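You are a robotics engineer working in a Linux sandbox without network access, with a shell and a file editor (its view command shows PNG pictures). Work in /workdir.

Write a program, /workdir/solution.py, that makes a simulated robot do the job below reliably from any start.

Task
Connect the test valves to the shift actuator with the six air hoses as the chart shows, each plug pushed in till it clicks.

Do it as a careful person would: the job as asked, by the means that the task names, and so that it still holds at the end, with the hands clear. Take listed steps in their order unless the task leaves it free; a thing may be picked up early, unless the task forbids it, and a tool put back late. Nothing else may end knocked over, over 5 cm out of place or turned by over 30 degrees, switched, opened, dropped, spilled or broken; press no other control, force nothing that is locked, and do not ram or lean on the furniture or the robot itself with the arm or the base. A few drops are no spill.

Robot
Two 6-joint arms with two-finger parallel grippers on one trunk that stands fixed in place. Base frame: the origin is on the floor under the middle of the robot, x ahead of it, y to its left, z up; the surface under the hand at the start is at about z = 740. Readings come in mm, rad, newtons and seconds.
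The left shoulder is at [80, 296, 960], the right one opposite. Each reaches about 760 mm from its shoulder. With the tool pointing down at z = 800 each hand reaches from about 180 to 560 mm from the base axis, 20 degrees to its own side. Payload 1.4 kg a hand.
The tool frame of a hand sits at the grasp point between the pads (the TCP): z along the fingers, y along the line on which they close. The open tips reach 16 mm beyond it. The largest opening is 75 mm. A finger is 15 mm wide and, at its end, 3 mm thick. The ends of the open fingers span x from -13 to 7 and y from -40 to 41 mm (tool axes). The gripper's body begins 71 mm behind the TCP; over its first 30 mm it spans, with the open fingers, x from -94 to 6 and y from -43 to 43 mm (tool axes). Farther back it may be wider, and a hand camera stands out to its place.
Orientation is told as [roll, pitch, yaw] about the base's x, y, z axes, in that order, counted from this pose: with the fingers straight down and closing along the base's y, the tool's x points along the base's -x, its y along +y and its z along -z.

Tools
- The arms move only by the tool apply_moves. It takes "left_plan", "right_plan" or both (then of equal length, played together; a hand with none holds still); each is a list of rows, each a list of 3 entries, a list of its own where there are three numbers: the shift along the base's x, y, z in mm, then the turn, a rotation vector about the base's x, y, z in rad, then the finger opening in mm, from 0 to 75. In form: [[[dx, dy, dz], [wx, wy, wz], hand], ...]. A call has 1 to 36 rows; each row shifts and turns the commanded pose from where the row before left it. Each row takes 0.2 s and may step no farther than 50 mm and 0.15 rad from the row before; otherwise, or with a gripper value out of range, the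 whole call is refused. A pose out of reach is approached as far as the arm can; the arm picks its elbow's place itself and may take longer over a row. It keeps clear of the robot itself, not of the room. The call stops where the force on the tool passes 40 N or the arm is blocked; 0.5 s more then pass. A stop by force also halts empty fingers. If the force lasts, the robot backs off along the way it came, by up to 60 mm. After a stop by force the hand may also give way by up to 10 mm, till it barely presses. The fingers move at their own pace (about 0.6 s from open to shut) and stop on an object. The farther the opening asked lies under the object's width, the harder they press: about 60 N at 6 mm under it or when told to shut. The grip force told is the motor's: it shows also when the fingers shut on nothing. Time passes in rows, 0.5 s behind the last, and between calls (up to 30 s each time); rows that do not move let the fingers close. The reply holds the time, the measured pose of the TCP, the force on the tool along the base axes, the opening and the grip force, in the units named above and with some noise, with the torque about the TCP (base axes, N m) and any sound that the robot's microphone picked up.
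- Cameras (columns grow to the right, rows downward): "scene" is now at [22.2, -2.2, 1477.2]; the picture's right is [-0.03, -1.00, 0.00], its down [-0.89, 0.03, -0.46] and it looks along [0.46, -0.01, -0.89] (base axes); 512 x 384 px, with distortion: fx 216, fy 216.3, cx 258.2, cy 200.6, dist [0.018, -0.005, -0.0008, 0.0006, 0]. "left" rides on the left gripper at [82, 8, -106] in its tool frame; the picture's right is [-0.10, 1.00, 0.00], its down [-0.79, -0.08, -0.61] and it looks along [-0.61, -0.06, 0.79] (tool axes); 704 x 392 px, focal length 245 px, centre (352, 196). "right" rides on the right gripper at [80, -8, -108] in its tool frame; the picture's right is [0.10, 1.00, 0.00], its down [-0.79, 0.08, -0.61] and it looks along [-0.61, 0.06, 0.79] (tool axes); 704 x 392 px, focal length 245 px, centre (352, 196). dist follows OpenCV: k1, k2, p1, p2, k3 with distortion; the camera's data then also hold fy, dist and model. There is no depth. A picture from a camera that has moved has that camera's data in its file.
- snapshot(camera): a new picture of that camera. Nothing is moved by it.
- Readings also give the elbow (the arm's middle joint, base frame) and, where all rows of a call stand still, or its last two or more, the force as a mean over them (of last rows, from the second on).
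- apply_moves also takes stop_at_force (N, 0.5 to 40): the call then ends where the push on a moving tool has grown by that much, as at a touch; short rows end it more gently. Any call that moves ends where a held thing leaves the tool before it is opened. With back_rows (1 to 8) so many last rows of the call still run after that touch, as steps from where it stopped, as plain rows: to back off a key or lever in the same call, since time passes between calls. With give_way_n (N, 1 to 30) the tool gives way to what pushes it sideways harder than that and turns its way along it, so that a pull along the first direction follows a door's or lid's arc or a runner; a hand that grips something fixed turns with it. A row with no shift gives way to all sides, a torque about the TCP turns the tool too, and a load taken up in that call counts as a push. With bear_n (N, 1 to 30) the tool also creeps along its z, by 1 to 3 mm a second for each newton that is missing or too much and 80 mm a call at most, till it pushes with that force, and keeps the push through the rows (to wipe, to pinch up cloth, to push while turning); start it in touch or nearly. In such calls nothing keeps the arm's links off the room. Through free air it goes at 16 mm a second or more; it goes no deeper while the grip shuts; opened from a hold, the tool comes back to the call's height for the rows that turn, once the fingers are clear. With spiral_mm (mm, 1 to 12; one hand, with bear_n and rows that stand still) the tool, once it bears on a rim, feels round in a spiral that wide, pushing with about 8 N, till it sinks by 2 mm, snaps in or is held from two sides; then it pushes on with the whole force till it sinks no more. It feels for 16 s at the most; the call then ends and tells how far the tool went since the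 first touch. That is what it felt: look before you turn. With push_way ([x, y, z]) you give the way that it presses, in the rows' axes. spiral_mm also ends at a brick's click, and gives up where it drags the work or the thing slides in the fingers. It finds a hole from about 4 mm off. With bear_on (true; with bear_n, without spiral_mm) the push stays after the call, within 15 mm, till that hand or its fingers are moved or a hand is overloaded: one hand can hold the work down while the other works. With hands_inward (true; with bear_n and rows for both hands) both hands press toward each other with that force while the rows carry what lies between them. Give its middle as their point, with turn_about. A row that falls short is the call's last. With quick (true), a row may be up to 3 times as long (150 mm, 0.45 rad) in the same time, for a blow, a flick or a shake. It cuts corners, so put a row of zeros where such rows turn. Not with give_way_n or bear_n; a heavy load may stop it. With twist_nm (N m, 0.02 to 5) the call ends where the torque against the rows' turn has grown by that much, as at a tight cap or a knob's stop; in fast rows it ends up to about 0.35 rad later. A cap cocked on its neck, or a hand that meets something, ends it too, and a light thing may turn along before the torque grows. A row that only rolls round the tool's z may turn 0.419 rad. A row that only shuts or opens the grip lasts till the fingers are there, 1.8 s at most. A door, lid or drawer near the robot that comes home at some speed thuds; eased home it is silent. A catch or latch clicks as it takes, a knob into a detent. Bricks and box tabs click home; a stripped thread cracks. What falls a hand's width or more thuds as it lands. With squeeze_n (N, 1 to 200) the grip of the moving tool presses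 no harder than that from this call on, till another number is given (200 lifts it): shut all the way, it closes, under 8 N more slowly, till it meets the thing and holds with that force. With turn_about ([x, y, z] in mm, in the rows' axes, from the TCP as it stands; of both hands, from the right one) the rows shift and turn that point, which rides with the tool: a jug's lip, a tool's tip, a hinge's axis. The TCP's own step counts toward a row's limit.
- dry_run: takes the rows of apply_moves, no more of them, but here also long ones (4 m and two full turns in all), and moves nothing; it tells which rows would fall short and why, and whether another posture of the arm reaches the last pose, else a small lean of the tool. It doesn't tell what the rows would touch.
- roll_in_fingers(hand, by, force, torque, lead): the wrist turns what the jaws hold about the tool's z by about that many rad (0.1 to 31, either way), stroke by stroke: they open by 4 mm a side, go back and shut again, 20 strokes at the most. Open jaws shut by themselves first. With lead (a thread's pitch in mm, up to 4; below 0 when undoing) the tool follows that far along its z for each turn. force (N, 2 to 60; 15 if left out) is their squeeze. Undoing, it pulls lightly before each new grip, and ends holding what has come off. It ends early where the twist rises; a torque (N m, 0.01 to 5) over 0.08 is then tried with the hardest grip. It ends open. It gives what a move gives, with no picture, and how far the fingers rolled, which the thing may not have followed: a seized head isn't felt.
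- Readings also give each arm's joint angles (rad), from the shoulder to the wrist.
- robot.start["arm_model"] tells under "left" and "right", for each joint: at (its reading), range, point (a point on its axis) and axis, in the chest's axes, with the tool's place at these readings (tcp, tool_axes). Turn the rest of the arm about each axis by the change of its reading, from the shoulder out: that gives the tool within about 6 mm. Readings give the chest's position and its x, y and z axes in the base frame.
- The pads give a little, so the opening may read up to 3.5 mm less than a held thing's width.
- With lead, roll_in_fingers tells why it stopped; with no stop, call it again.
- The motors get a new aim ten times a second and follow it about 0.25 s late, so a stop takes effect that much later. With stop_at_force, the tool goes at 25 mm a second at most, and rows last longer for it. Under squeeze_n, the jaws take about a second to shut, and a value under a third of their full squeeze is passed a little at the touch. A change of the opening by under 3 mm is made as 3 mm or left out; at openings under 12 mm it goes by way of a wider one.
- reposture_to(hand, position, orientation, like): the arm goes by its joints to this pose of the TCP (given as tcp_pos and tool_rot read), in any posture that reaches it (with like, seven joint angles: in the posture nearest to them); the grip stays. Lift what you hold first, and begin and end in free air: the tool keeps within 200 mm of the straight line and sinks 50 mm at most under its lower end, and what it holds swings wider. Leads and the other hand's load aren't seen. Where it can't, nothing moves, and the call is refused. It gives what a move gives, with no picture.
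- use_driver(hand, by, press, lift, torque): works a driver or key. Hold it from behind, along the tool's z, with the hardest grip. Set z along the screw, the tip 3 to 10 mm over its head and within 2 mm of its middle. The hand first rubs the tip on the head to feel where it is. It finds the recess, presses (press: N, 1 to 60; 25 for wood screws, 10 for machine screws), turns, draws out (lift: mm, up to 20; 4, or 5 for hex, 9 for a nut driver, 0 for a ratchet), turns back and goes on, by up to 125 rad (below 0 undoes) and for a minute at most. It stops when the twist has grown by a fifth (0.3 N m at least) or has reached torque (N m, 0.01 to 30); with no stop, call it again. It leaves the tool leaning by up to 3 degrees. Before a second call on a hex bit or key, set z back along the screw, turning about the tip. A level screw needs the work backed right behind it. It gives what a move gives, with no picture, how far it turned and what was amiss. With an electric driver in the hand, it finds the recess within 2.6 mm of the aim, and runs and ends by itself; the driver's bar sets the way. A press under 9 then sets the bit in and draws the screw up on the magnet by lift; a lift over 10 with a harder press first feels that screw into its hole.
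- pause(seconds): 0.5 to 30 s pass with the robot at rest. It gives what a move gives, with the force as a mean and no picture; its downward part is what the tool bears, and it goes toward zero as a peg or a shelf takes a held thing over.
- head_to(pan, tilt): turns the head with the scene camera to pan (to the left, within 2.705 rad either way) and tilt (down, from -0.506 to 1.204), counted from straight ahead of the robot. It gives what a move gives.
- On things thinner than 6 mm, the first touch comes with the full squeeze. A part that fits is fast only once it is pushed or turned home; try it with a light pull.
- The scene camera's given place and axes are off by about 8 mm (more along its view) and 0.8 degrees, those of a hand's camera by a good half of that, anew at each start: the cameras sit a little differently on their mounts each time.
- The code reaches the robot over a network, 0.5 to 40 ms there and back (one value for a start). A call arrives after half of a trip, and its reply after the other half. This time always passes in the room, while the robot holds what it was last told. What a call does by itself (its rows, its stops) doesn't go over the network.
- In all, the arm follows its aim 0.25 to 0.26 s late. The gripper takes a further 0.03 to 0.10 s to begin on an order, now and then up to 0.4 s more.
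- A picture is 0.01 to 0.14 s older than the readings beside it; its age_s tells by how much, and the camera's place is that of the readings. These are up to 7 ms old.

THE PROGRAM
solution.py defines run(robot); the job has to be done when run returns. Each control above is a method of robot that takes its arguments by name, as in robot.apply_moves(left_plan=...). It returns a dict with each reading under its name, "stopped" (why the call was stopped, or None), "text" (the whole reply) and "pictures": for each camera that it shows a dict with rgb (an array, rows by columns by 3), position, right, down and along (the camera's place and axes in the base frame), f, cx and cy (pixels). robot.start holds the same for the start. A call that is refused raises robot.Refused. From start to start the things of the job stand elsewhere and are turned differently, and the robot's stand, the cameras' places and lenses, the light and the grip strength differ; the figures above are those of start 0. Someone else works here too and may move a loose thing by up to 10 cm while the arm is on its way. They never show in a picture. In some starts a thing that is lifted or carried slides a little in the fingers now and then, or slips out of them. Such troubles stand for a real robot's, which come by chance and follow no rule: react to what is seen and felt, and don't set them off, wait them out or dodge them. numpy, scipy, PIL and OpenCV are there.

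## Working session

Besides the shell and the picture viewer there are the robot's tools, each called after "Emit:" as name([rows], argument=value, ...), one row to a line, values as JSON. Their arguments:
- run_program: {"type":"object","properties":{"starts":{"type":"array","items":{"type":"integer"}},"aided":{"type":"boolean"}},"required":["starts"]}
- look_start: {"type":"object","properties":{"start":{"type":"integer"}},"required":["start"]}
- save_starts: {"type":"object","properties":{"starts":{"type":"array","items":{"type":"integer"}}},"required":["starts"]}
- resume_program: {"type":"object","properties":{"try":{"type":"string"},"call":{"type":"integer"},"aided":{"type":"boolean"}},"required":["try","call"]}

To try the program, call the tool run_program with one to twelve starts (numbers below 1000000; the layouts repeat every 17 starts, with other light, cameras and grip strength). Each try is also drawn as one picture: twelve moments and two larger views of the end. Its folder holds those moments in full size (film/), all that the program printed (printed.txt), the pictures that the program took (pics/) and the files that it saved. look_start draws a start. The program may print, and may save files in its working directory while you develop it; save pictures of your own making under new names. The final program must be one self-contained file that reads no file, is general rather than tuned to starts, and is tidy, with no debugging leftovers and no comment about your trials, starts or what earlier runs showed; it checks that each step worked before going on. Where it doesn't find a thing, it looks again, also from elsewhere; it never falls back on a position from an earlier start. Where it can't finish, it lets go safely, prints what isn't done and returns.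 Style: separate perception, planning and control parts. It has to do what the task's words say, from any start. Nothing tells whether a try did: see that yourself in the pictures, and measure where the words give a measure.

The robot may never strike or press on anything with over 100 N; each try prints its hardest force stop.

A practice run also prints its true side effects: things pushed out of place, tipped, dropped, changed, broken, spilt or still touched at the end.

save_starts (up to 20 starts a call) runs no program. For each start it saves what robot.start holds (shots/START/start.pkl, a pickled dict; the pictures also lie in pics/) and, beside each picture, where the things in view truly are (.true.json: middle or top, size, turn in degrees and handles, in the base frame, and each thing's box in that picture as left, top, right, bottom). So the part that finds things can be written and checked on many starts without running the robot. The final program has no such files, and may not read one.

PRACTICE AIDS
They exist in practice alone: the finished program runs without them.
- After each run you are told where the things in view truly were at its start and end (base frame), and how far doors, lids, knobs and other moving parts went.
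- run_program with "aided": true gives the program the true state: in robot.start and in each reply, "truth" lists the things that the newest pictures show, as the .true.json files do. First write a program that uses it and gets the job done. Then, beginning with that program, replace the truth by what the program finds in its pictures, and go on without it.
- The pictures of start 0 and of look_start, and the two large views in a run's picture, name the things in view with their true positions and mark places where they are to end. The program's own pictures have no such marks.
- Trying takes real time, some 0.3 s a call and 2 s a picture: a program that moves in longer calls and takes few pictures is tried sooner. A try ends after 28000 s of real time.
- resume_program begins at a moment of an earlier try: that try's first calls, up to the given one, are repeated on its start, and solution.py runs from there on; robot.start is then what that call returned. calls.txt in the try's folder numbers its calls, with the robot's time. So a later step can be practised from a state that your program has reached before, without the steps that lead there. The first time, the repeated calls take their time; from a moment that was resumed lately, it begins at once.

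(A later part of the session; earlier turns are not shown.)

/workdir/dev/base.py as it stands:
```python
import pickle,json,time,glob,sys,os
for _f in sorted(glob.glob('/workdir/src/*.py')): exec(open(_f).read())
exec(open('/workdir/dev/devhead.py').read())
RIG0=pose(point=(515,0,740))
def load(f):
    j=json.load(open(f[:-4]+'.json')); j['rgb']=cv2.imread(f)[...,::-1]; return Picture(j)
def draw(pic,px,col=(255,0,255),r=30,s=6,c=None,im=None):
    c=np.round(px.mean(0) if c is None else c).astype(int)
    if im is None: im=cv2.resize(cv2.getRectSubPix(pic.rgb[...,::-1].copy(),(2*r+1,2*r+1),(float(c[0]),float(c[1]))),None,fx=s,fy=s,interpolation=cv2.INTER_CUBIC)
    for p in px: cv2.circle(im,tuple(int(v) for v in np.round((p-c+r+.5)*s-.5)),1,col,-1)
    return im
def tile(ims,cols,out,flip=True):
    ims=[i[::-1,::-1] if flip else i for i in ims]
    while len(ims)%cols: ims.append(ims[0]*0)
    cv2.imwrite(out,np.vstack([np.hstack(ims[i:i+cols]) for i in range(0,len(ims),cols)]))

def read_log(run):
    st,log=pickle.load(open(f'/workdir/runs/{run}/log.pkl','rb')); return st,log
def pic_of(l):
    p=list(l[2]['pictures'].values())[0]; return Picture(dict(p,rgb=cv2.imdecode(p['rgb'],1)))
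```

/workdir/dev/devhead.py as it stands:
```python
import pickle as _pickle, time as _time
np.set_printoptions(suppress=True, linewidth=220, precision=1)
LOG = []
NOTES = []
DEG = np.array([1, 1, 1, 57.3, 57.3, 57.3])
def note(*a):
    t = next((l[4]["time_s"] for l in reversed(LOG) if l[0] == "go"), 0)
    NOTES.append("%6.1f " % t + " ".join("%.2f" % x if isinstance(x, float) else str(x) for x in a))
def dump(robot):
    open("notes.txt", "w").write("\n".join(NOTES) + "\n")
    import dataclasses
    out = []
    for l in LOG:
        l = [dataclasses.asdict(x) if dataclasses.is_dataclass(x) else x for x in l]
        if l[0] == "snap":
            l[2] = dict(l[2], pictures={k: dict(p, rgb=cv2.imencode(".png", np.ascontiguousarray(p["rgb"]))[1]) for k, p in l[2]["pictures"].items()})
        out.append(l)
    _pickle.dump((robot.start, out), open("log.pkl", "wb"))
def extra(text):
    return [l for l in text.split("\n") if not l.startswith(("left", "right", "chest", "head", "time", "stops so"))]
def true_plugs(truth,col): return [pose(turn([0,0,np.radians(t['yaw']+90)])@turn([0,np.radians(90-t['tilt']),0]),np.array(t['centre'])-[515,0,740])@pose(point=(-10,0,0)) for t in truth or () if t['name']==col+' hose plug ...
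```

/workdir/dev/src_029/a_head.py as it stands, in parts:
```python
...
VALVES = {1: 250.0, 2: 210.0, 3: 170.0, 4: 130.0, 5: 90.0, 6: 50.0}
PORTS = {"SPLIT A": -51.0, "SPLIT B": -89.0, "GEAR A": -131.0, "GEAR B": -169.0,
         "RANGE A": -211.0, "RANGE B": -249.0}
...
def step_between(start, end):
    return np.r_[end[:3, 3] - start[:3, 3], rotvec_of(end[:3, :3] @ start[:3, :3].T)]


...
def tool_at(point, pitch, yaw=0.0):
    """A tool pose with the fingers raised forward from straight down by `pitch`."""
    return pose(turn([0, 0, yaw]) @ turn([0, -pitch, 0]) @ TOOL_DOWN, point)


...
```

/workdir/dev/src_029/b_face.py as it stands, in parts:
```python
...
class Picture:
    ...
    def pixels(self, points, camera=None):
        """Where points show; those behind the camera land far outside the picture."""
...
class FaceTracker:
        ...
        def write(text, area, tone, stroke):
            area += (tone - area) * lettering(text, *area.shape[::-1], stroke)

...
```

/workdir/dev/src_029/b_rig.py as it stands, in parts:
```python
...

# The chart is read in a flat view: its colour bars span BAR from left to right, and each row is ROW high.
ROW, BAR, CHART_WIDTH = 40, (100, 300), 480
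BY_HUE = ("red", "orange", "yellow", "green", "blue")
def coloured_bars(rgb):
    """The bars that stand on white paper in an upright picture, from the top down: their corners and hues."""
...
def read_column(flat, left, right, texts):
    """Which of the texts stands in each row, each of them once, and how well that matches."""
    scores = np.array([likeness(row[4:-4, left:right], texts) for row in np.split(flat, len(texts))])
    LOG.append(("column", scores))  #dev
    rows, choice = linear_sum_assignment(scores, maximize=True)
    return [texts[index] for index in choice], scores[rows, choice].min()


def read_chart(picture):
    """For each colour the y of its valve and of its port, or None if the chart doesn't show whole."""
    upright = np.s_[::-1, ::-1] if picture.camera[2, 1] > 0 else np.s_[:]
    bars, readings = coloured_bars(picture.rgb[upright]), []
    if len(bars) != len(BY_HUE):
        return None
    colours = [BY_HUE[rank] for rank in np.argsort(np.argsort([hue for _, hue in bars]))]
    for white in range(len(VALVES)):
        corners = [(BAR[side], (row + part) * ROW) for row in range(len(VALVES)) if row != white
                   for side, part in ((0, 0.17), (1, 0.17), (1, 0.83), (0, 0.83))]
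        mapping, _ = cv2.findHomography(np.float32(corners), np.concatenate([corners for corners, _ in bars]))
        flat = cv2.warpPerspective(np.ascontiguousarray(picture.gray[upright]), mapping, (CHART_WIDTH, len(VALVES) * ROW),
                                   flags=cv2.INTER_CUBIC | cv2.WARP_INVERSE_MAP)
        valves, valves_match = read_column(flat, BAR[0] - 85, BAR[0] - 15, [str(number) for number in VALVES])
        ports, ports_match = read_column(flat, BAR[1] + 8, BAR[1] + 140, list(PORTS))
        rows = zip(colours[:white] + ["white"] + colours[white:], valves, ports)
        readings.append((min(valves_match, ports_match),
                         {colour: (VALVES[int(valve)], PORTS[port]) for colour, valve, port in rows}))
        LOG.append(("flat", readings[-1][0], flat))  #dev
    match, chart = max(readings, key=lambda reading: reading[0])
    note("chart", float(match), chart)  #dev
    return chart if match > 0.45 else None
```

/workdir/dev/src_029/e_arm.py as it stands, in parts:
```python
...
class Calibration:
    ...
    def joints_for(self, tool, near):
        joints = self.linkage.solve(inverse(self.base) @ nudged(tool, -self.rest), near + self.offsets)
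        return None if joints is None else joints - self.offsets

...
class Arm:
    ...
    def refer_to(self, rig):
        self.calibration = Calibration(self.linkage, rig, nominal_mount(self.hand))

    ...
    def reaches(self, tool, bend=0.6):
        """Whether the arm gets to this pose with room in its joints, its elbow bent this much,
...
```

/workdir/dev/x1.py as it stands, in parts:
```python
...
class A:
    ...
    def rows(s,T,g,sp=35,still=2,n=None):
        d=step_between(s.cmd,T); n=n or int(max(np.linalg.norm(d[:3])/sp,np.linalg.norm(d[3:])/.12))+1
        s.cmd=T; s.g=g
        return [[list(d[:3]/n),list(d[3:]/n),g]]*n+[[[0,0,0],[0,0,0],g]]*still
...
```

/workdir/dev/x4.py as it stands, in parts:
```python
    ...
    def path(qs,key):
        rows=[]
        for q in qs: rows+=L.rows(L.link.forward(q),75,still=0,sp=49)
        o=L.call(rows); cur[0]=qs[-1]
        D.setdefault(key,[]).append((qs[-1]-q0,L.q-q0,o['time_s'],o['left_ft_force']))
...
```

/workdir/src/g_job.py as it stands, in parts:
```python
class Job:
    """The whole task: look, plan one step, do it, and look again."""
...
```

View /workdir/v/m.png

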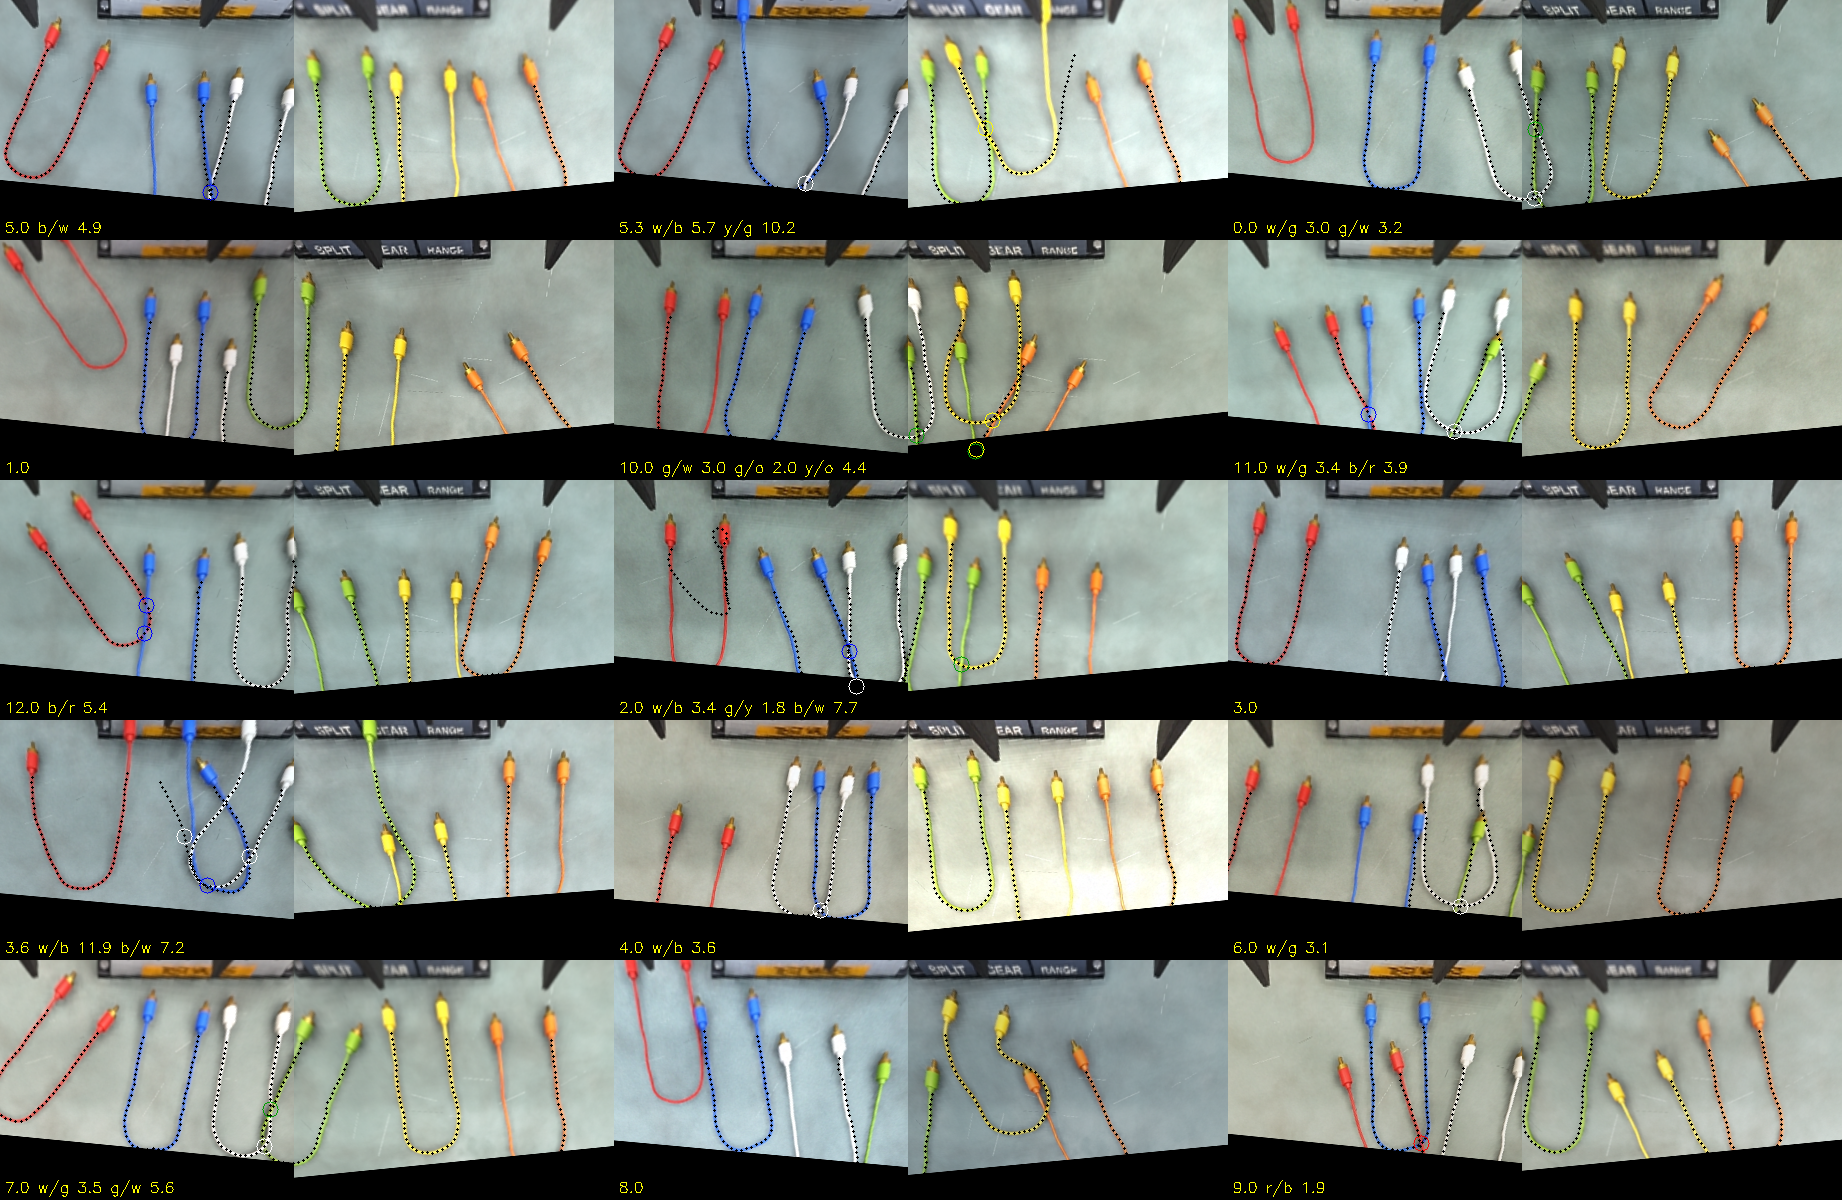

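```bash
cd /workdir && cat dev/t49.py | head -20; cat > dev/t53.py <<'EOF'
exec(open('/workdir/dev/base.py').read())
for d in sorted(glob.glob('runs/029*')):
    st,log=read_log(os.path.basename(d)); t=0; rows=[]; n=no=0
    for l in log:
        if l[0]=='go': t=l[4]['time_s']
        if l[0]=='snap' and t>45 and l[4][2,3]>300:
            n+=1
            if l[5] is None: no+=1; continue
            s=step_between(l[4],l[5]['camera'])*DEG
            if np.abs(s[:3]).max()>9 or np.abs(s[3:]).max()>1.5: rows.append(f"{t:.0f}{l[1][0]} m{l[5]['marks']} {s.round(1)}")
    print(d[9:],n,no,rows[:4])
EOF
python dev/t53.py 2>&1 | cut -c1-260
```

```text
exec(open('/workdir/dev/base.py').read())
class R: pass
r=R(); r.start=pickle.load(open('/workdir/shots/0/start.pkl','rb'))
j=Job(r)
for h in j.hands.values():
    print(h.tool[:3,3], h.reaches(tool_at((300,450*SIDE[h.hand],1000),0)))
    h.refer_to(RIG0)
    for v in Job.CHART_VIEWS+Hand.LOOKOUTS+(((-90, 200, 150), 0.4, -0.2),):
        t=tool_at(np.multiply(v[0],(1,SIDE[h.hand],1)),v[1],(v[2] if len(v)>2 else 0)*SIDE[h.hand]); q=h.calibration.joints_for(t,h.linkage.rest)
        print(h.hand,v,h.reaches(t),q is not None and np.round(h.linkage.room(q),2))
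    for p in (0.55,0.8,0.9):
        print(p,[h.reaches(Grasp(p).tool(seated_at(y*SIDE[h.hand])),0.9) for y in (-90,-50,50,130,250)])
start0 24 0 []
start1 28 0 []
start10 28 0 []
start11 28 0 []
start12 32 0 []
start2 28 0 []
start3 44 1 []
start4 26 0 []
start6 46 1 []
start7 24 0 []
start8 44 0 []
start9 26 0 []
```

```bash
cd /workdir && for s in 3 6; do grep -n "look .* None" runs/029_start$s/notes.txt | awk '$2>45' | head -3; done; awk '$1>=395 && $1<=440' runs/029_start3/notes.txt | cut -c1-200; python - <<'EOF' 2>/dev/null
exec(open('/workdir/dev/base.py').read())
class R: pass
r=R(); r.start=pickle.load(open('/workdir/shots/0/start.pkl','rb'))
j=Job(r)
h=j.hands['left']; h.refer_to(RIG0); print(h.linkage.limits.T.round(2).tolist())
for v in (((-210,270,265),.15),((-255,230,290),.05),((-250,240,270),0.0),((-240,240,280),-.05),((-230,240,265),-.15),((-270,240,290),.05)):
    t=tool_at(v[0],v[1]); q=h.calibration.joints_for(t,h.linkage.rest); print(v,h.reaches(t),np.round(q,2).tolist())
EOF
```

```text
155: 339.8 look 255 None
157: 342.9 look 258 None
229: 457.6 look 356 None
234: 418.9 look 344 None
238: 432.8 look 350 None
240: 438.3 look 356 None
 396.4 approach [0.6 0.6 1. ] [ 1.2 -1.  -3.8  4.4 -0.7 -2.3]
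 396.4 look 302 (13, array([ 2.3, -0.6,  0.2, -0.2, -0.5, -0.1]))
 396.4 held 0.98 tip [  -2.  -250.8   42.8] axis [0.1 0.4] grip [-7.4  0.2 12.1] [ 0.  -0.   1.  -0.2  1.6  1.1] F [-3.7 -1.3  0.3] 14.80 0 free [ 9.8 -0.1  0.1] 
 399.0 approach [1.  0.9 0.3] [ 1.1  1.5 -3.5  0.4 -1.8 -0.5]
 399.0 look 305 (13, array([ 0.1, -0.8, -0.3,  0. , -0.1,  0.1]))
 399.0 held 0.98 tip [  -5.1 -251.    41.6] axis [-0.4 -0. ] grip [-7.4  0.1 12.2] [-0.1  0.   0.8 -0.   1.   0.6] F [-5.  -0.9  1.4] 14.80 0 free [ 9.7 -0.3  0.1] 
 401.7 approach [0.6 1.1 0.9] [ 2.2 -0.6 -4.   4.3 -1.2 -2.1]
 401.7 look 308 (13, array([-0.1,  0.3,  0.1, -0.1,  0. , -0.1]))
 401.7 held 0.97 tip [  -4.9 -250.5   41.2] axis [-0.3  0. ] grip [-7.4  0.1 12.2] [ 0.1  0.6  0.4 -0.   1.   0.7] F [-3.5 -1.   0.6] 14.80 0 free [ 9.7 -0.4 -0.2] 
 404.0 touch (0, 0.6) [-0.5  1.1 -1.1] [   1.9 -249.1   39.8]
 405.4 look 311 (13, array([-2.5,  1.1, -0.1,  0.2,  0.5,  0.1]))
 405.4 held 0.99 tip [   8.1 -248.9   40. ] axis [-0.1 -0.8] grip [-7.5  0.2 12.1] [ 0.1  0.   0.4 -0.1  0.8  0.9] F [-12.9  -1.8   3.2] 14.80 0 free [9.9 0.2 0.3] 
 407.5 pushed 0.00 [-0.8  0.7 -0.7] 1
 413.3 look 318 (19, array([-0.6,  0.6,  1.3, -0.1, -0.7,  0.2]))
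 413.3 look 319 (19, array([ 0.5, -1.1, -0.6, -0.1, -0.8, -0.4]))
 413.3 loose 0 [('orange', [-52, -323], 0, 0.86, None), ('yellow', [-156, -144], 29, 0.81, None), ('red', [-37, 391], -3, 0.78, None), ('orange', [-52, -402], -1, 0.78, None), ('white', [-40, -35], -2
 413.3 plan 5.58 Yl130 Wr-211 Ol-169 Rr-89 Or50
 413.3 STEP right yellow [-155.6 -143.7] 130.00 [-17. 130.] (0.55, 0, False)
 422.3 look 325 (12, array([-0.2, -0.8, -0.5, -0.7, -0.1, -0.4]))
 422.3 hover 0.90 cover None [] [-0.2 -0.2 -0.3 -0.2  0.4  0.1] [ 0.9 -0.  -0.7 -0.4  0.6  0.6]
 425.4 look 328 (13, array([ 0.5, -0.5, -0.2,  0. , -0.1,  0.3]))
 425.4 near 0.98 [ 0.  -0.  -0.1 -0.1  0.2 -0.1] [ 0.9 -0.1 -0.8 -0.4  0.8  0.5] tool [ 3.3 -0.3  0.9  0.  -0.5  0.3]
 427.9 down 0 [-3.1 -0.9  0.4  0.  -0.4 -0.4]
 429.2 width 14.80
 433.6 look 334 (10, array([ 0.6, -2.9, -1.9, -0.6,  0.9,  0.1]))
 433.6 held 0.89 tip [-16.7 123.7  45.6] axis [ 1.  -0.9] grip [-4.2  0.8 11.4] [-2.7 -0.6  1.3 16.1  2.1 -0. ] F [-3.8 -5.6 -0.2] 14.80 0 free [ 8.9 -0.4 -0.1] 
 436.1 approach [-2.1  2.1 -1.4] [ 4.   3.7 -2.2 -0.8 -4.3 -4.7]
 436.1 look 337 (10, array([-1.9,  1.8,  0.6, -0.1,  0.1,  0.1]))
 436.1 held 0.84 tip [ -4.1 129.1  43.1] axis [-0.4  0. ] grip [-4.2  1.2 11.5] [-2.1  0.3  1.5 17.2  1.9 -0.1] F [-4.9 -5.1  0.2] 14.80 0 free [ 8.5 -1.  -0.1] 
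 438.6 approach [-0.1  1.3  0.5] [ 0.6  1.7 -4.5  1.1 -3.6 -1. ]
 438.6 look 340 (10, array([-0. ,  0.1, -0. ,  0. ,  0. , -0. ]))
 438.6 held 0.89 tip [ -4.1 128.   41. ] axis [-0.1  0.1] grip [-4.2  1.2 11.4] [-2.1  0.1  1.3 17.   1.8  0.2] F [-4.5 -5.7  0.2] 14.80 0 free [ 9.1  0.1 -0.6] 
[[-2.58, -1.54, 0.03, -1.54, 0.03, -2.06], [3.02, 2.06, 3.05, 1.54, 3.11, 2.06]]
((-210, 270, 265), 0.15) True [0.11, -0.06, 1.77, 1.28, 1.59, 0.11]
((-255, 230, 290), 0.05) False [0.29, -0.1, 1.71, 1.48, 1.58, 0.29]
((-250, 240, 270), 0.0) True [0.24, -0.06, 1.76, 1.44, 1.57, 0.24]
((-240, 240, 280), -0.05) False [0.22, 0.03, 1.65, 1.51, 1.56, 0.22]
((-230, 240, 265), -0.15) False [0.2, 0.15, 1.61, 1.54, 1.54, 0.2]
((-270, 240, 290), 0.05) False [0.27, -0.16, 1.76, 1.49, 1.58, 0.27]
```

```bash
cd /workdir && awk '/STEP right white .* -249/{f=1} f{print} /STEP right blue/{if(f)exit}' runs/029_start1/notes.txt | grep -E "STEP|held|touch|pushed|TROUB" | sed -E 's/ +/ /g' | cut -c1-200; awk '/STEP left yellow .* 130/{f=1} f{print} /TROUBLE/{if(f)exit}' runs/029_start8/notes.txt | grep -E "STEP|held|touch|pushed|TROUB" | sed -E 's/ +/ /g' | cut -c1-200
```

```text
 420.6 STEP right white [-120.9 213. ] -249.00 [ -17. -249.] (0.55, 0.25, False)
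 446.5 held 0.71 tip [ -15.3 -238.8 50.7] axis [ 2.2 -0.5] grip [-8.7 -0.9 13.3] [-5.3 0.7 2. 1.7 0.6 -1.8] F [0. 2. 1.6] 14.60 0 free [ 7.1 4.3 -1.1] 
 449.0 held 0.96 tip [ 2. -246.8 37.1] axis [2. 3.7] grip [-16.9 -0. 18.6] [ 4.1 0.5 -1.9 0. -3.7 0. ] F [-3.9 0.6 1. ] 14.60 0 free [ 8.6 9.6 -4.3] ADOPT
 451.4 held 0.98 tip [ -6.1 -249.6 40.6] axis [-0.5 0.1] grip [-16.9 -0.2 18.6] [ 3.8 -0.3 -2.2 0.1 -4.1 -0.5] F [-4.3 -0.3 0.4] 14.60 0 free [ 9.8 -0.6 0.4] 
 453.9 held 0.94 tip [ -2.4 -249.3 42.5] axis [-0. -0.1] grip [-16.9 -0.2 18.6] [ 4.6 -0.1 -2.2 -0.1 -3.9 -1. ] F [-3.3 -0.4 0.7] 14.60 0 free [ 9.4 -0.4 0.2] 
 456.0 touch (0, 0) [-0.1 -1.5 -0.2] [ 3.7 -249. 38.8]
 457.3 held 0.92 tip [ 10.3 -249.4 39.8] axis [-0.4 -0.2] grip [-16.9 -0.3 18.6] [ 3.3 -0.2 -1.7 -0.3 -3.8 -0.4] F [-9.4 -0.2 -0.3] 14.60 0 free [ 9.2 -1.1 0.7] 
 459.4 pushed 0.00 [ 0.7 1.3 -2.6] 0
 459.4 held 0.90 tip [ 12.6 -249.3 39.9] axis [-0.8 0.3] grip [-16.8 -0.4 18.7] [ 4.6 0.1 -2. -0.1 -4.3 -0.8] F [ 0.7 1.3 -2.6] 14.60 0 free [ 9. -1. -0.1] 
 461.8 pushed 0.04 [ 0.5 1.1 -0.8] 0
 461.8 held 0.90 tip [ 12.7 -249.3 39.3] axis [-0.8 -1.6] grip [-16.8 -0.5 18.8] [ 4.7 0.1 -2.8 -0. -4.4 -0.8] F [ 0.5 1.1 -0.8] 14.60 0 free [ 9. -1.3 0.1] 
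 464.3 pushed -0.04 [-1.4 0.3 0.5] 0
 464.3 held 0.88 tip [ 13.8 -249.2 40.3] axis [-0.1 2.7] grip [-16.8 -0.5 18.8] [ 4.9 -0.1 -1.4 0.2 -3.7 -0.1] F [-1.4 0.3 0.5] 14.60 0 free [ 8.8 -1.1 0.3] 
 468.1 held 0.97 tip [ -6.3 -251.5 39.5] axis [-0.6 0. ] grip [-16.9 -0.5 18.9] [ 3.6 -0.2 -2.2 0. -4. -0.6] F [ 3.3 0. -1.9] 14.60 0 free [ 9.6 -1.2 1.2] 
 470.6 held 0.94 tip [ -2.7 -250.8 44.6] axis [-0.2 -0.1] grip [-16.9 -0.4 18.8] [ 4.3 0.3 -2.1 -0.2 -3.9 -0.2] F [-3.6 0.8 -0.6] 14.60 0 free [ 9.6 -1.1 1.4] 
 473.0 held 0.98 tip [ -4.8 -249.1 42.4] axis [-0.1 0.1] grip [-16.9 -0.5 18.9] [ 4.2 -0.1 -2.4 -0. -4.1 -0.1] F [-3.4 -0.1 1. ] 14.60 0 free [ 9.8 -1.2 1.2] 
 475.3 touch (0, 0.6) [-0. 0.3 -0. ] [ 4.4 -247.5 40. ]
 476.6 held 0.93 tip [ 9. -249.1 40.1] axis [-0. -0.3] grip [-16.9 -0.5 18.9] [ 5. 0.1 -2.6 -0.1 -4.7 -1. ] F [-12.8 -0.8 1.3] 14.60 0 free [ 9.3 -0.7 0.8] 
 478.7 pushed 0.00 [ 0. 1. -2.5] 0
 478.7 held 0.90 tip [ 12.1 -249.1 40. ] axis [-0.1 0.3] grip [-16.9 -0.5 19.1] [ 4.1 -0.1 -1.8 -0. -4.3 -0.1] F [ 0. 1. -2.5] 14.60 0 free [ 9. -0.9 0.6] 
 481.2 pushed 0.04 [ 0. 1.2 -2.2] 0
 481.2 held 0.91 tip [ 12. -249.1 39.7] axis [-0.1 -1.8] grip [-16.9 -0.5 19. ] [ 4. -0.1 -2.4 -0.2 -4.2 -0.1] F [ 0. 1.2 -2.2] 14.60 0 free [ 9.1 -0.7 0.7] 
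 483.6 pushed -0.04 [ 0.4 0.9 -3.7] 0
 483.6 held 0.90 tip [ 13.6 -249. 40.5] axis [0.1 2.6] grip [-16.9 -0.5 19. ] [ 4.6 0.1 -2.3 0.3 -4.6 -0.9] F [ 0.4 0.9 -3.7] 14.60 0 free [ 9.5 -0.5 1.5] 
 487.3 held 0.98 tip [ -8.5 -252.1 37.5] axis [-0.7 -4.5] grip [-16.7 -0.5 17.1] [ 2.5 0.3 -2.1 0. -1.5 -0.7] F [ 2.8 -0.3 -2. ] 14.60 0 free [ 9.8 -1.7 4.8] ADOPT
 489.8 held 0.95 tip [ -3.6 -249. 42.1] axis [-0.2 -0.2] grip [-16.7 -0.4 17.1] [ 3.3 0.1 -1.1 0. -1.8 -0.2] F [-3.7 -0.9 -0.2] 14.60 0 free [ 9.5 0.1 -0.4] 
 492.4 held 0.99 tip [ -4. -248.8 40.6] axis [ 0.1 -0.1] grip [-16.7 -0.4 17.1] [ 3. 0.2 -0.7 -0. -1.9 0.1] F [-4.4 0.5 0.2] 14.60 0 free [ 9.9 0.6 -0.5] 
 494.4 touch (0, -1.0) [ 0.1 -0.1 0.3] [ 3.7 -248.1 38.2]
 495.8 held 0.89 tip [ 7.5 -249. 40.1] axis [ 0.1 -0.6] grip [-16.6 -0.4 17. ] [ 2.5 -0. -0.9 -0. -1.4 0.1] F [-11.5 0.4 0.9] 14.60 0 free [ 8.9 1.1 -1.9] 
 498.0 pushed 0.00 [ 0.1 -0.1 -3.9] 1
 506.4 STEP right blue [-53.8 11. ] -51.00 [-17. -51.] (0.55, 0, False)
 342.6 STEP left yellow [-48.2 -69.7] 130.00 [-17. 130.] (0.55, 0, False)
 366.2 held 0.88 tip [ 3.8 108.4 43.4] axis [ -3.1 -12.2] grip [-26. 0.7 10.4] [17.6 -1.1 -1.8 -3.2 13.4 -1.8] F [-4.3 -1.3 0.6] 14.70 0 free [ 8.6 17.6 13. ] ADOPT
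 370.5 pushed 0.00 [ 1.9 -4.1 0.1] 0
 370.5 held 0.87 tip [ 17.9 113.7 50.4] axis [-2.2 1.2] grip [-26. 0.4 10. ] [16.6 -1.3 2.4 -2.5 13.9 -1.6] F [ 1.9 -4.1 0.1] 14.70 0 free [ 8.7 4.7 -0.1] 
 374.2 pushed 0.04 [-4.6 -2.7 1.6] 0
 374.2 held 0.86 tip [ 17.9 117.5 46.5] axis [-0.8 -0.8] grip [-26. 0.4 10. ] [17.7 0.1 2.2 -2.8 13.8 -2.1] F [-4.6 -2.7 1.6] 14.70 0 free [ 8.6 4.2 -0.5] 
 378.0 pushed -0.04 [ 0.3 -3.3 2.2] 0
 378.0 held 0.85 tip [ 17.8 117.2 47.2] axis [-0.4 3.9] grip [-26. 0.8 10.1] [17.4 -0.6 4. -2.7 13.1 -0.9] F [ 0.3 -3.3 2.2] 14.70 0 free [ 8.5 -2.4 -1.2] 
 382.0 held 0.85 tip [ 3.7 116.2 50.3] axis [-1.2 1.5] grip [-29.3 0.8 9.6] [20.3 -1.1 3.2 -2.8 14.5 -1.7] F [ 3.3 -5.9 -1.9] 14.70 0 free [8.6 3.1 1.2] ADOPT
 385.8 pushed 0.00 [-1. -3.6 2. ] 0
 385.8 held 0.81 tip [ 19.1 122. 45.1] axis [-0.3 1.1] grip [-29.3 0.7 9.5] [20.8 0.3 3.2 -2.1 14.9 -1.6] F [-1. -3.6 2. ] 14.70 0 free [ 8.4 -0.9 -0.6] 
 389.6 pushed 0.04 [ 0.4 -4.6 -2.4] 0
 389.6 held 0.80 tip [ 19.2 122.9 46.7] axis [ 0.1 -0.9] grip [-29.3 0.7 9.4] [20.9 0. 2.6 -1.5 14.9 -1. ] F [ 0.4 -4.6 -2.4] 14.70 0 free [ 8.4 -0.4 -3.6] 
 393.3 pushed -0.04 [-0.2 -3.7 2.9] 0
 393.3 held 0.81 tip [ 16. 120.2 46.3] axis [-0.6 3.6] grip [-29.3 0.6 9.6] [20.5 -0.3 4.6 -1.8 15.4 -2. ] F [-0.2 -3.7 2.9] 14.70 0 free [ 8.3 -5.5 -1.4] 
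 397.1 held 0.86 tip [ -2.8 119.6 51. ] axis [-0. 3.9] grip [-25.6 0.5 10.2] [16.8 -0.2 3.8 -2.3 13.1 -1.4] F [ 4.3 -6.4 -1.9] 14.70 0 free [ 8.5 -3.5 -1.7] ADOPT
 399.7 held 0.83 tip [ 4.7 119.8 42.3] axis [-1.3 -1.2] grip [-29.6 0.1 9.1] [20.4 -0.3 2.6 -1.6 16.2 -2.4] F [-0.3 -5.1 1.8] 14.70 0 free [8.5 3.6 2.5] ADOPT
 402.3 held 0.83 tip [ -1.2 120.8 45. ] axis [-0.5 1.1] grip [-26.2 0.2 9.2] [16.4 0.2 3.3 -2.2 15.9 -1.8] F [ 0.7 -4.9 2.4] 14.70 0 free [ 8.5 -3.4 -0.1] ADOPT
 405.0 held 0.83 tip [ 5. 122.9 44.3] axis [1.1 2.7] grip [-30.6 1.1 10.7] [21.5 -0.3 2.7 -1.9 14.3 -1.2] F [ 0. -5.8 2.4] 14.70 0 free [ 8.4 4.7 -1.8] ADOPT
 408.5 touch (0, -1.0) [-1.1 -5.9 -6.9] [ 7.4 123.1 40. ]
 409.8 held 0.81 tip [ 22.1 126.8 51.7] axis [0.7 2.6] grip [-30.5 0.8 10.4] [20.8 -0.4 3.1 -1.5 13.4 -0.6] F [-2.9 -7.7 -1.6] 14.70 0 free [ 8.3 -2.2 -0.9] 
 413.1 pushed 0.00 [-0.5 -7. 4.1] 0
 413.1 held 0.84 tip [ 6.3 126. 39.9] axis [-0.4 1.3] grip [-22.5 0.5 10.2] [13. 0.4 2.8 -1.3 13.7 -1.6] F [-0.5 -7. 4.1] 14.70 0 free [ 8.3 -8. -0.4] ADOPT
 416.9 pushed 0.04 [-1.8 -7.6 2.8] 0
 416.9 held 0.84 tip [ 10.8 126.3 36.5] axis [-0.6 -2.7] grip [-22.5 0.7 10.1] [13.7 -0.2 1.8 -0.7 13.7 -1.7] F [-1.8 -7.6 2.8] 14.70 0 free [ 8.6 -4.8 -3.7] 
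 420.6 pushed -0.04 [-0.3 1.8 9.1] 0
 420.6 held 0.99 tip [ 17.1 173.9 85.8] axis [ 6.3 20.7] grip [-6.2 0.7 13.2] [-0.5 0.8 0.6 4.3 2.4 0.6] F [-0.3 1.8 9.1] 14.70 0 free [ 8.2 -13.7 -11.8] ADOPT
 427.5 held 1.00 tip [ 18.9 171.1 85.4] axis [ 1.3 14.3] grip [-4.5 0.5 13.1] [-1.3 0.3 1.8 11.8 -1.7 -0.9] F [-3.9 -0.3 19.3] 14.70 0 free [ 9.7 -0.7 -4.8] ADOPT
 433.8 TROUBLE the plug did not go in
```

```bash
cd /workdir && grep -c ADOPT runs/029*/notes.txt | tr '\n' ' '; grep -h ADOPT runs/029_start{0,2,3,4,6,7,9,10,11,12}/notes.txt runs/028*/notes.txt | sed -E 's/ +/ /g' | cut -c1-200; cat > dev/t54.py <<'EOF'
exec(open('/workdir/dev/base.py').read())
ims=[]
for run,ts in (('029_start8',(366.2,370.5,397.1)),('029_start1',(446.5,449.0,451.4))):
    st,log=read_log(run); t=0
    for l in log:
        if l[0]=='go': t=l[4]['time_s']
        if l[0]=='snap' and any(abs(t-x)<.06 for x in ts):
            ims.append(cv2.resize(pic_of(l).rgb[70:220,272:432,::-1],None,fx=3.2,fy=3.2,interpolation=cv2.INTER_CUBIC))
tile(ims,3,'v/m.png')
EOF
python dev/t54.py
```

```text
runs/029_start0/notes.txt:1 runs/029_start1/notes.txt:5 runs/029_start10/notes.txt:1 runs/029_start11/notes.txt:3 runs/029_start12/notes.txt:1 runs/029_start2/notes.txt:1 runs/029_start3/notes.txt:0 runs/029_start4/notes.txt:1 runs/029_start6/notes.txt:1 runs/029_start7/notes.txt:0 runs/029_start8/notes.txt:10 runs/029_start9/notes.txt:2  441.2 held 0.89 tip [ -5. 131. 42.2] axis [-0.3 -1.4] grip [-4.7 0.6 13.6] [-4. 0.2 2.3 0.1 3.4 -0.3] F [-4.2 1.3 0.8] 14.60 0 free [ 8.9 -3. 1.7] ADOPT
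 527.4 held 0.76 tip [-18.1 245.3 41.7] axis [ 0.4 -10.7] grip [-8.4 1.5 8.8] [-1.4 -2.4 -1.4 -0.7 -0.1 21.5] F [-2.9 -0.4 0.7] 15.70 0 free [ 7.9 -0.2 10.4] ADOPT
 449.1 held 0.85 tip [-18.4 128.6 42.8] axis [ -1.8 -14.6] grip [-8.7 0.6 7.2] [-0.7 0.4 0.3 -0.4 0.8 -0.8] F [-3. 0.9 1.8] 14.80 0 free [ 8.6 -2.6 14.7] ADOPT
 797.2 held 0.90 tip [-14.1 201.9 47. ] axis [-0.8 -6.8] grip [-8. 0.6 9.8] [-8.2 -9.5 -0.6 -1.9 1.3 79.5] F [-3.4 -0.2 1.4] 14.80 0 free [ 8.7 -2.5 6.6] ADOPT
 457.3 held 0.92 tip [ 0.2 170.4 42.2] axis [0.2 0.5] grip [-12.8 0.7 13.2] [ 1.2 0.4 0.2 -0.1 1.5 -0.8] F [-4.1 0.9 1. ] 14.80 0 free [9.3 3. 0.1] ADOPT
 548.8 held 0.93 tip [-13.7 126.9 43. ] axis [ 0.3 -14.2] grip [-11.7 0.8 5.9] [ 1.9 -0.1 -0.9 0.2 -0.6 -0.8] F [-3.4 0.3 0.2] 15.00 0 free [ 9.2 1.3 14. ] ADOPT
 509.5 held 0.91 tip [ -1.5 211.9 42.6] axis [ 0.3 -3.8] grip [-6.7 0.6 11.2] [-1.4 -0.3 1.4 0.2 1.8 0.3] F [-3.2 0.3 1.5] 14.70 0 free [ 9. -1.8 4.7] ADOPT
 355.2 held 0.89 tip [ 11.7 169.6 39. ] axis [0.3 2.2] grip [-15.4 1.2 12.4] [ 2.7 -0.6 -0.5 -0.2 1.8 0.2] F [-0.9 -0.8 0.8] 14.60 0 free [ 9. 6.7 -3.7] ADOPT
 461.4 held 0.95 tip [ -16.2 -128.3 48.3] axis [ 0.1 -7.8] grip [-5.4 -1.9 9.9] [-2. -0.5 0.4 0.4 1.8 1.1] F [-4.1 -1. 1.4] 14.60 0 free [ 9.5 -2.3 8.4] ADOPT
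 567.0 held 0.99 tip [ -2.8 -170.1 40.4] axis [ 0.5 -3.2] grip [-4.6 -1.6 11.1] None F [-4.2 -1. 1.2] 14.60 0 free [10. -2.9 3.5] ADOPT
 615.5 held 0.87 tip [ -18.6 -248.2 53.2] axis [-0.2 6.6] grip [-2.6 0.3 12.7] [ -22.2 1.1 0.8 -0.5 0.9 -173.1] F [-2.3 0.3 0.7] 14.80 0 free [ 8.9 -5. -6.8] ADOPT
1251.7 held 0.71 tip [-25.3 -56.9 39.9] axis [ -0.8 -23.6] grip [ 4.6 0.4 10. ] [-1.4 0.6 0.7 -0.4 1.3 -7.7] F [-5.7 4.2 0.7] 15.80 0 free [ 7. -10.1 23.2] ADOPT
1274.1 held 0.67 tip [ 16.7 -49.7 37.7] axis [ 0.6 -1. ] grip [-3.2 -0.5 10.4] [ 6.6 0.6 -0.2 1.1 4. 2.6] F [ 1.1 -1.2 2. ] 15.80 0 free [7.6 7.2 3. ] ADOPT
```

View /workdir/v/m.png

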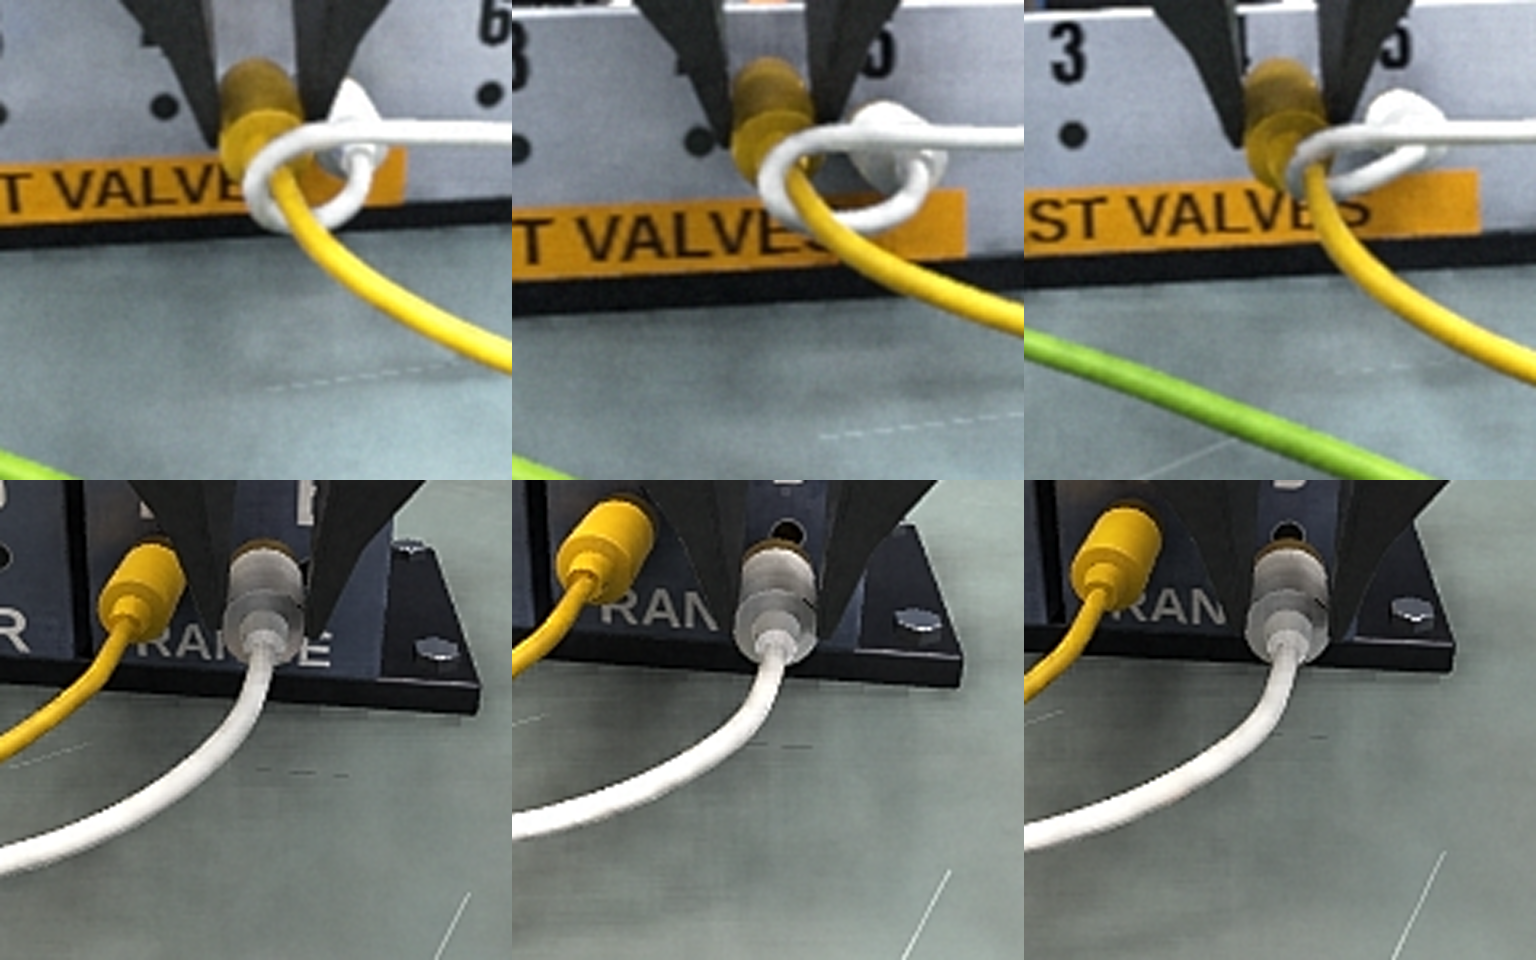

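```bash
cd /workdir && python - <<'EOF'
import re
p='src/b_rig.py'; s=open(p).read()
old=s[s.index('def read_chart(picture):'):]
new='''def read_chart(picture):
    """For each colour the y of its valve and of its port, or None if the chart doesn't show whole."""
    upright = np.s_[::-1, ::-1] if picture.camera[2, 1] > 0 else np.s_[:]
    bars, readings = coloured_bars(picture.rgb[upright]), [(0.0, None)]
    if len(bars) != len(BY_HUE):
        return None
    colours = [BY_HUE[rank] for rank in np.argsort(np.argsort([hue for _, hue in bars]))]
    gray, seen = np.ascontiguousarray(picture.gray[upright]), np.concatenate([corners for corners, _ in bars])
    for white in range(len(VALVES)):
        corners = np.float32([(BAR[side], (row + part) * ROW) for row in range(len(VALVES)) if row != white
                              for side, part in ((0, 0.17), (1, 0.17), (1, 0.83), (0, 0.83))])
        mapping, _ = cv2.findHomography(seen, corners)
        flat = cv2.warpPerspective(gray, mapping, (NAMES[1], len(VALVES) * ROW), flags=cv2.INTER_CUBIC, borderValue=-1e3)
        misfit = (cv2.perspectiveTransform(seen[None], mapping)[0] - corners)[:, 1].std()
        note("white", white, float(misfit), float(flat[:, NUMBERS[0]:].min()))  #dev
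        if misfit > 0.08 * ROW or flat[:, NUMBERS[0]:].min() < -200:
            continue
        valves, valves_match = read_column(flat, *NUMBERS, [str(number) for number in VALVES])
        ports, ports_match = read_column(flat, *NAMES, list(PORTS))
        rows = zip(colours[:white] + ["white"] + colours[white:], valves, ports)
        readings.append((min(valves_match, ports_match),
                         {colour: (VALVES[int(valve)], PORTS[port]) for colour, valve, port in rows}))
        LOG.append(("flat", readings[-1][0], flat))  #dev
    match, chart = max(readings, key=lambda reading: reading[0])
    note("chart", float(match), chart)  #dev
    return chart if match > 0.4 else None
'''
s=s.replace(old,new).replace('''# The chart is read in a flat view: its colour bars span BAR from left to right, and each row is ROW high.
ROW, BAR, CHART_WIDTH = 40, (100, 300), 480''','''# The chart is read in a flat view: each row is ROW high, and its three columns span these pixels.
ROW, NUMBERS, BAR, NAMES = 40, (15, 85), (100, 300), (308, 440)''')
open(p,'w').write(s)
EOF
cat > dev/t55.py <<'EOF'
exec(open('/workdir/dev/base.py').read())
TRUE={'blue': (250.0, -51.0), 'green': (210.0, -131.0), 'red': (170.0, -89.0), 'yellow': (130.0, -211.0),'white': (90.0, -249.0),  'orange': (50.0, -169.0)}
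for d,sn in pickle.load(open('dev/charts.pkl','rb')):
    NOTES.clear(); LOG.clear(); c=read_chart(pic_of(sn)); mar=[]
    for l in LOG:
        if l[0]=='column':
            S=l[1]; r,ch=linear_sum_assignment(S,maximize=True); tot=S[r,ch].sum(); alt=[]
            for i in range(6):
                T=S.copy(); T[i,ch[i]]=-9; a,b=linear_sum_assignment(T,maximize=True); alt.append(tot-T[a,b].sum())
            mar.append(round(min(alt),2))
    print(d[5:],None if c is None else c==TRUE,[n.split()[3] for n in NOTES if 'white ' in n[:14]],NOTES[-1].split()[2],mar)
EOF
python dev/t55.py
```

```text
028_start5 None ['8.92', '14.58', '15.33', '14.53', '3.48', '8.92'] 0.00 []
029_start0 True ['8.75', '14.48', '15.68', '14.50', '2.68', '8.75'] 0.57 [np.float32(0.22), np.float32(0.23)]
029_start1 True ['8.67', '14.50', '15.71', '14.46', '2.36', '8.67'] 0.54 [np.float32(0.21), np.float32(0.22)]
029_start10 None ['8.37', '14.29', '15.29', '14.51', '2.29', '8.37'] 0.00 []
029_start10 None ['8.73', '14.19', '15.35', '14.55', '3.27', '8.73'] 0.00 []
029_start11 None ['9.41', '14.67', '15.64', '14.81', '4.35', '9.41'] 0.00 []
029_start12 None ['9.21', '15.19', '15.48', '14.47', '3.61', '9.21'] 0.00 []
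029_start2 None ['9.14', '14.50', '15.98', '14.77', '3.34', '9.14'] 0.00 []
029_start3 None ['8.59', '14.44', '15.33', '14.51', '2.63', '8.59'] 0.00 []
029_start4 True ['8.79', '14.42', '15.39', '14.48', '3.09', '8.79'] 0.54 [np.float32(0.18), np.float32(0.22)]
029_start6 None ['8.83', '14.23', '15.54', '14.65', '3.34', '8.83'] 0.00 []
029_start7 None ['9.30', '14.62', '15.55', '14.81', '4.14', '9.30'] 0.00 []
029_start8 True ['8.72', '14.18', '15.63', '14.74', '2.90', '8.72'] 0.64 [np.float32(0.25), np.float32(0.21)]
029_start9 None ['8.98', '14.47', '15.56', '14.65', '3.44', '8.98'] 0.00 []
```

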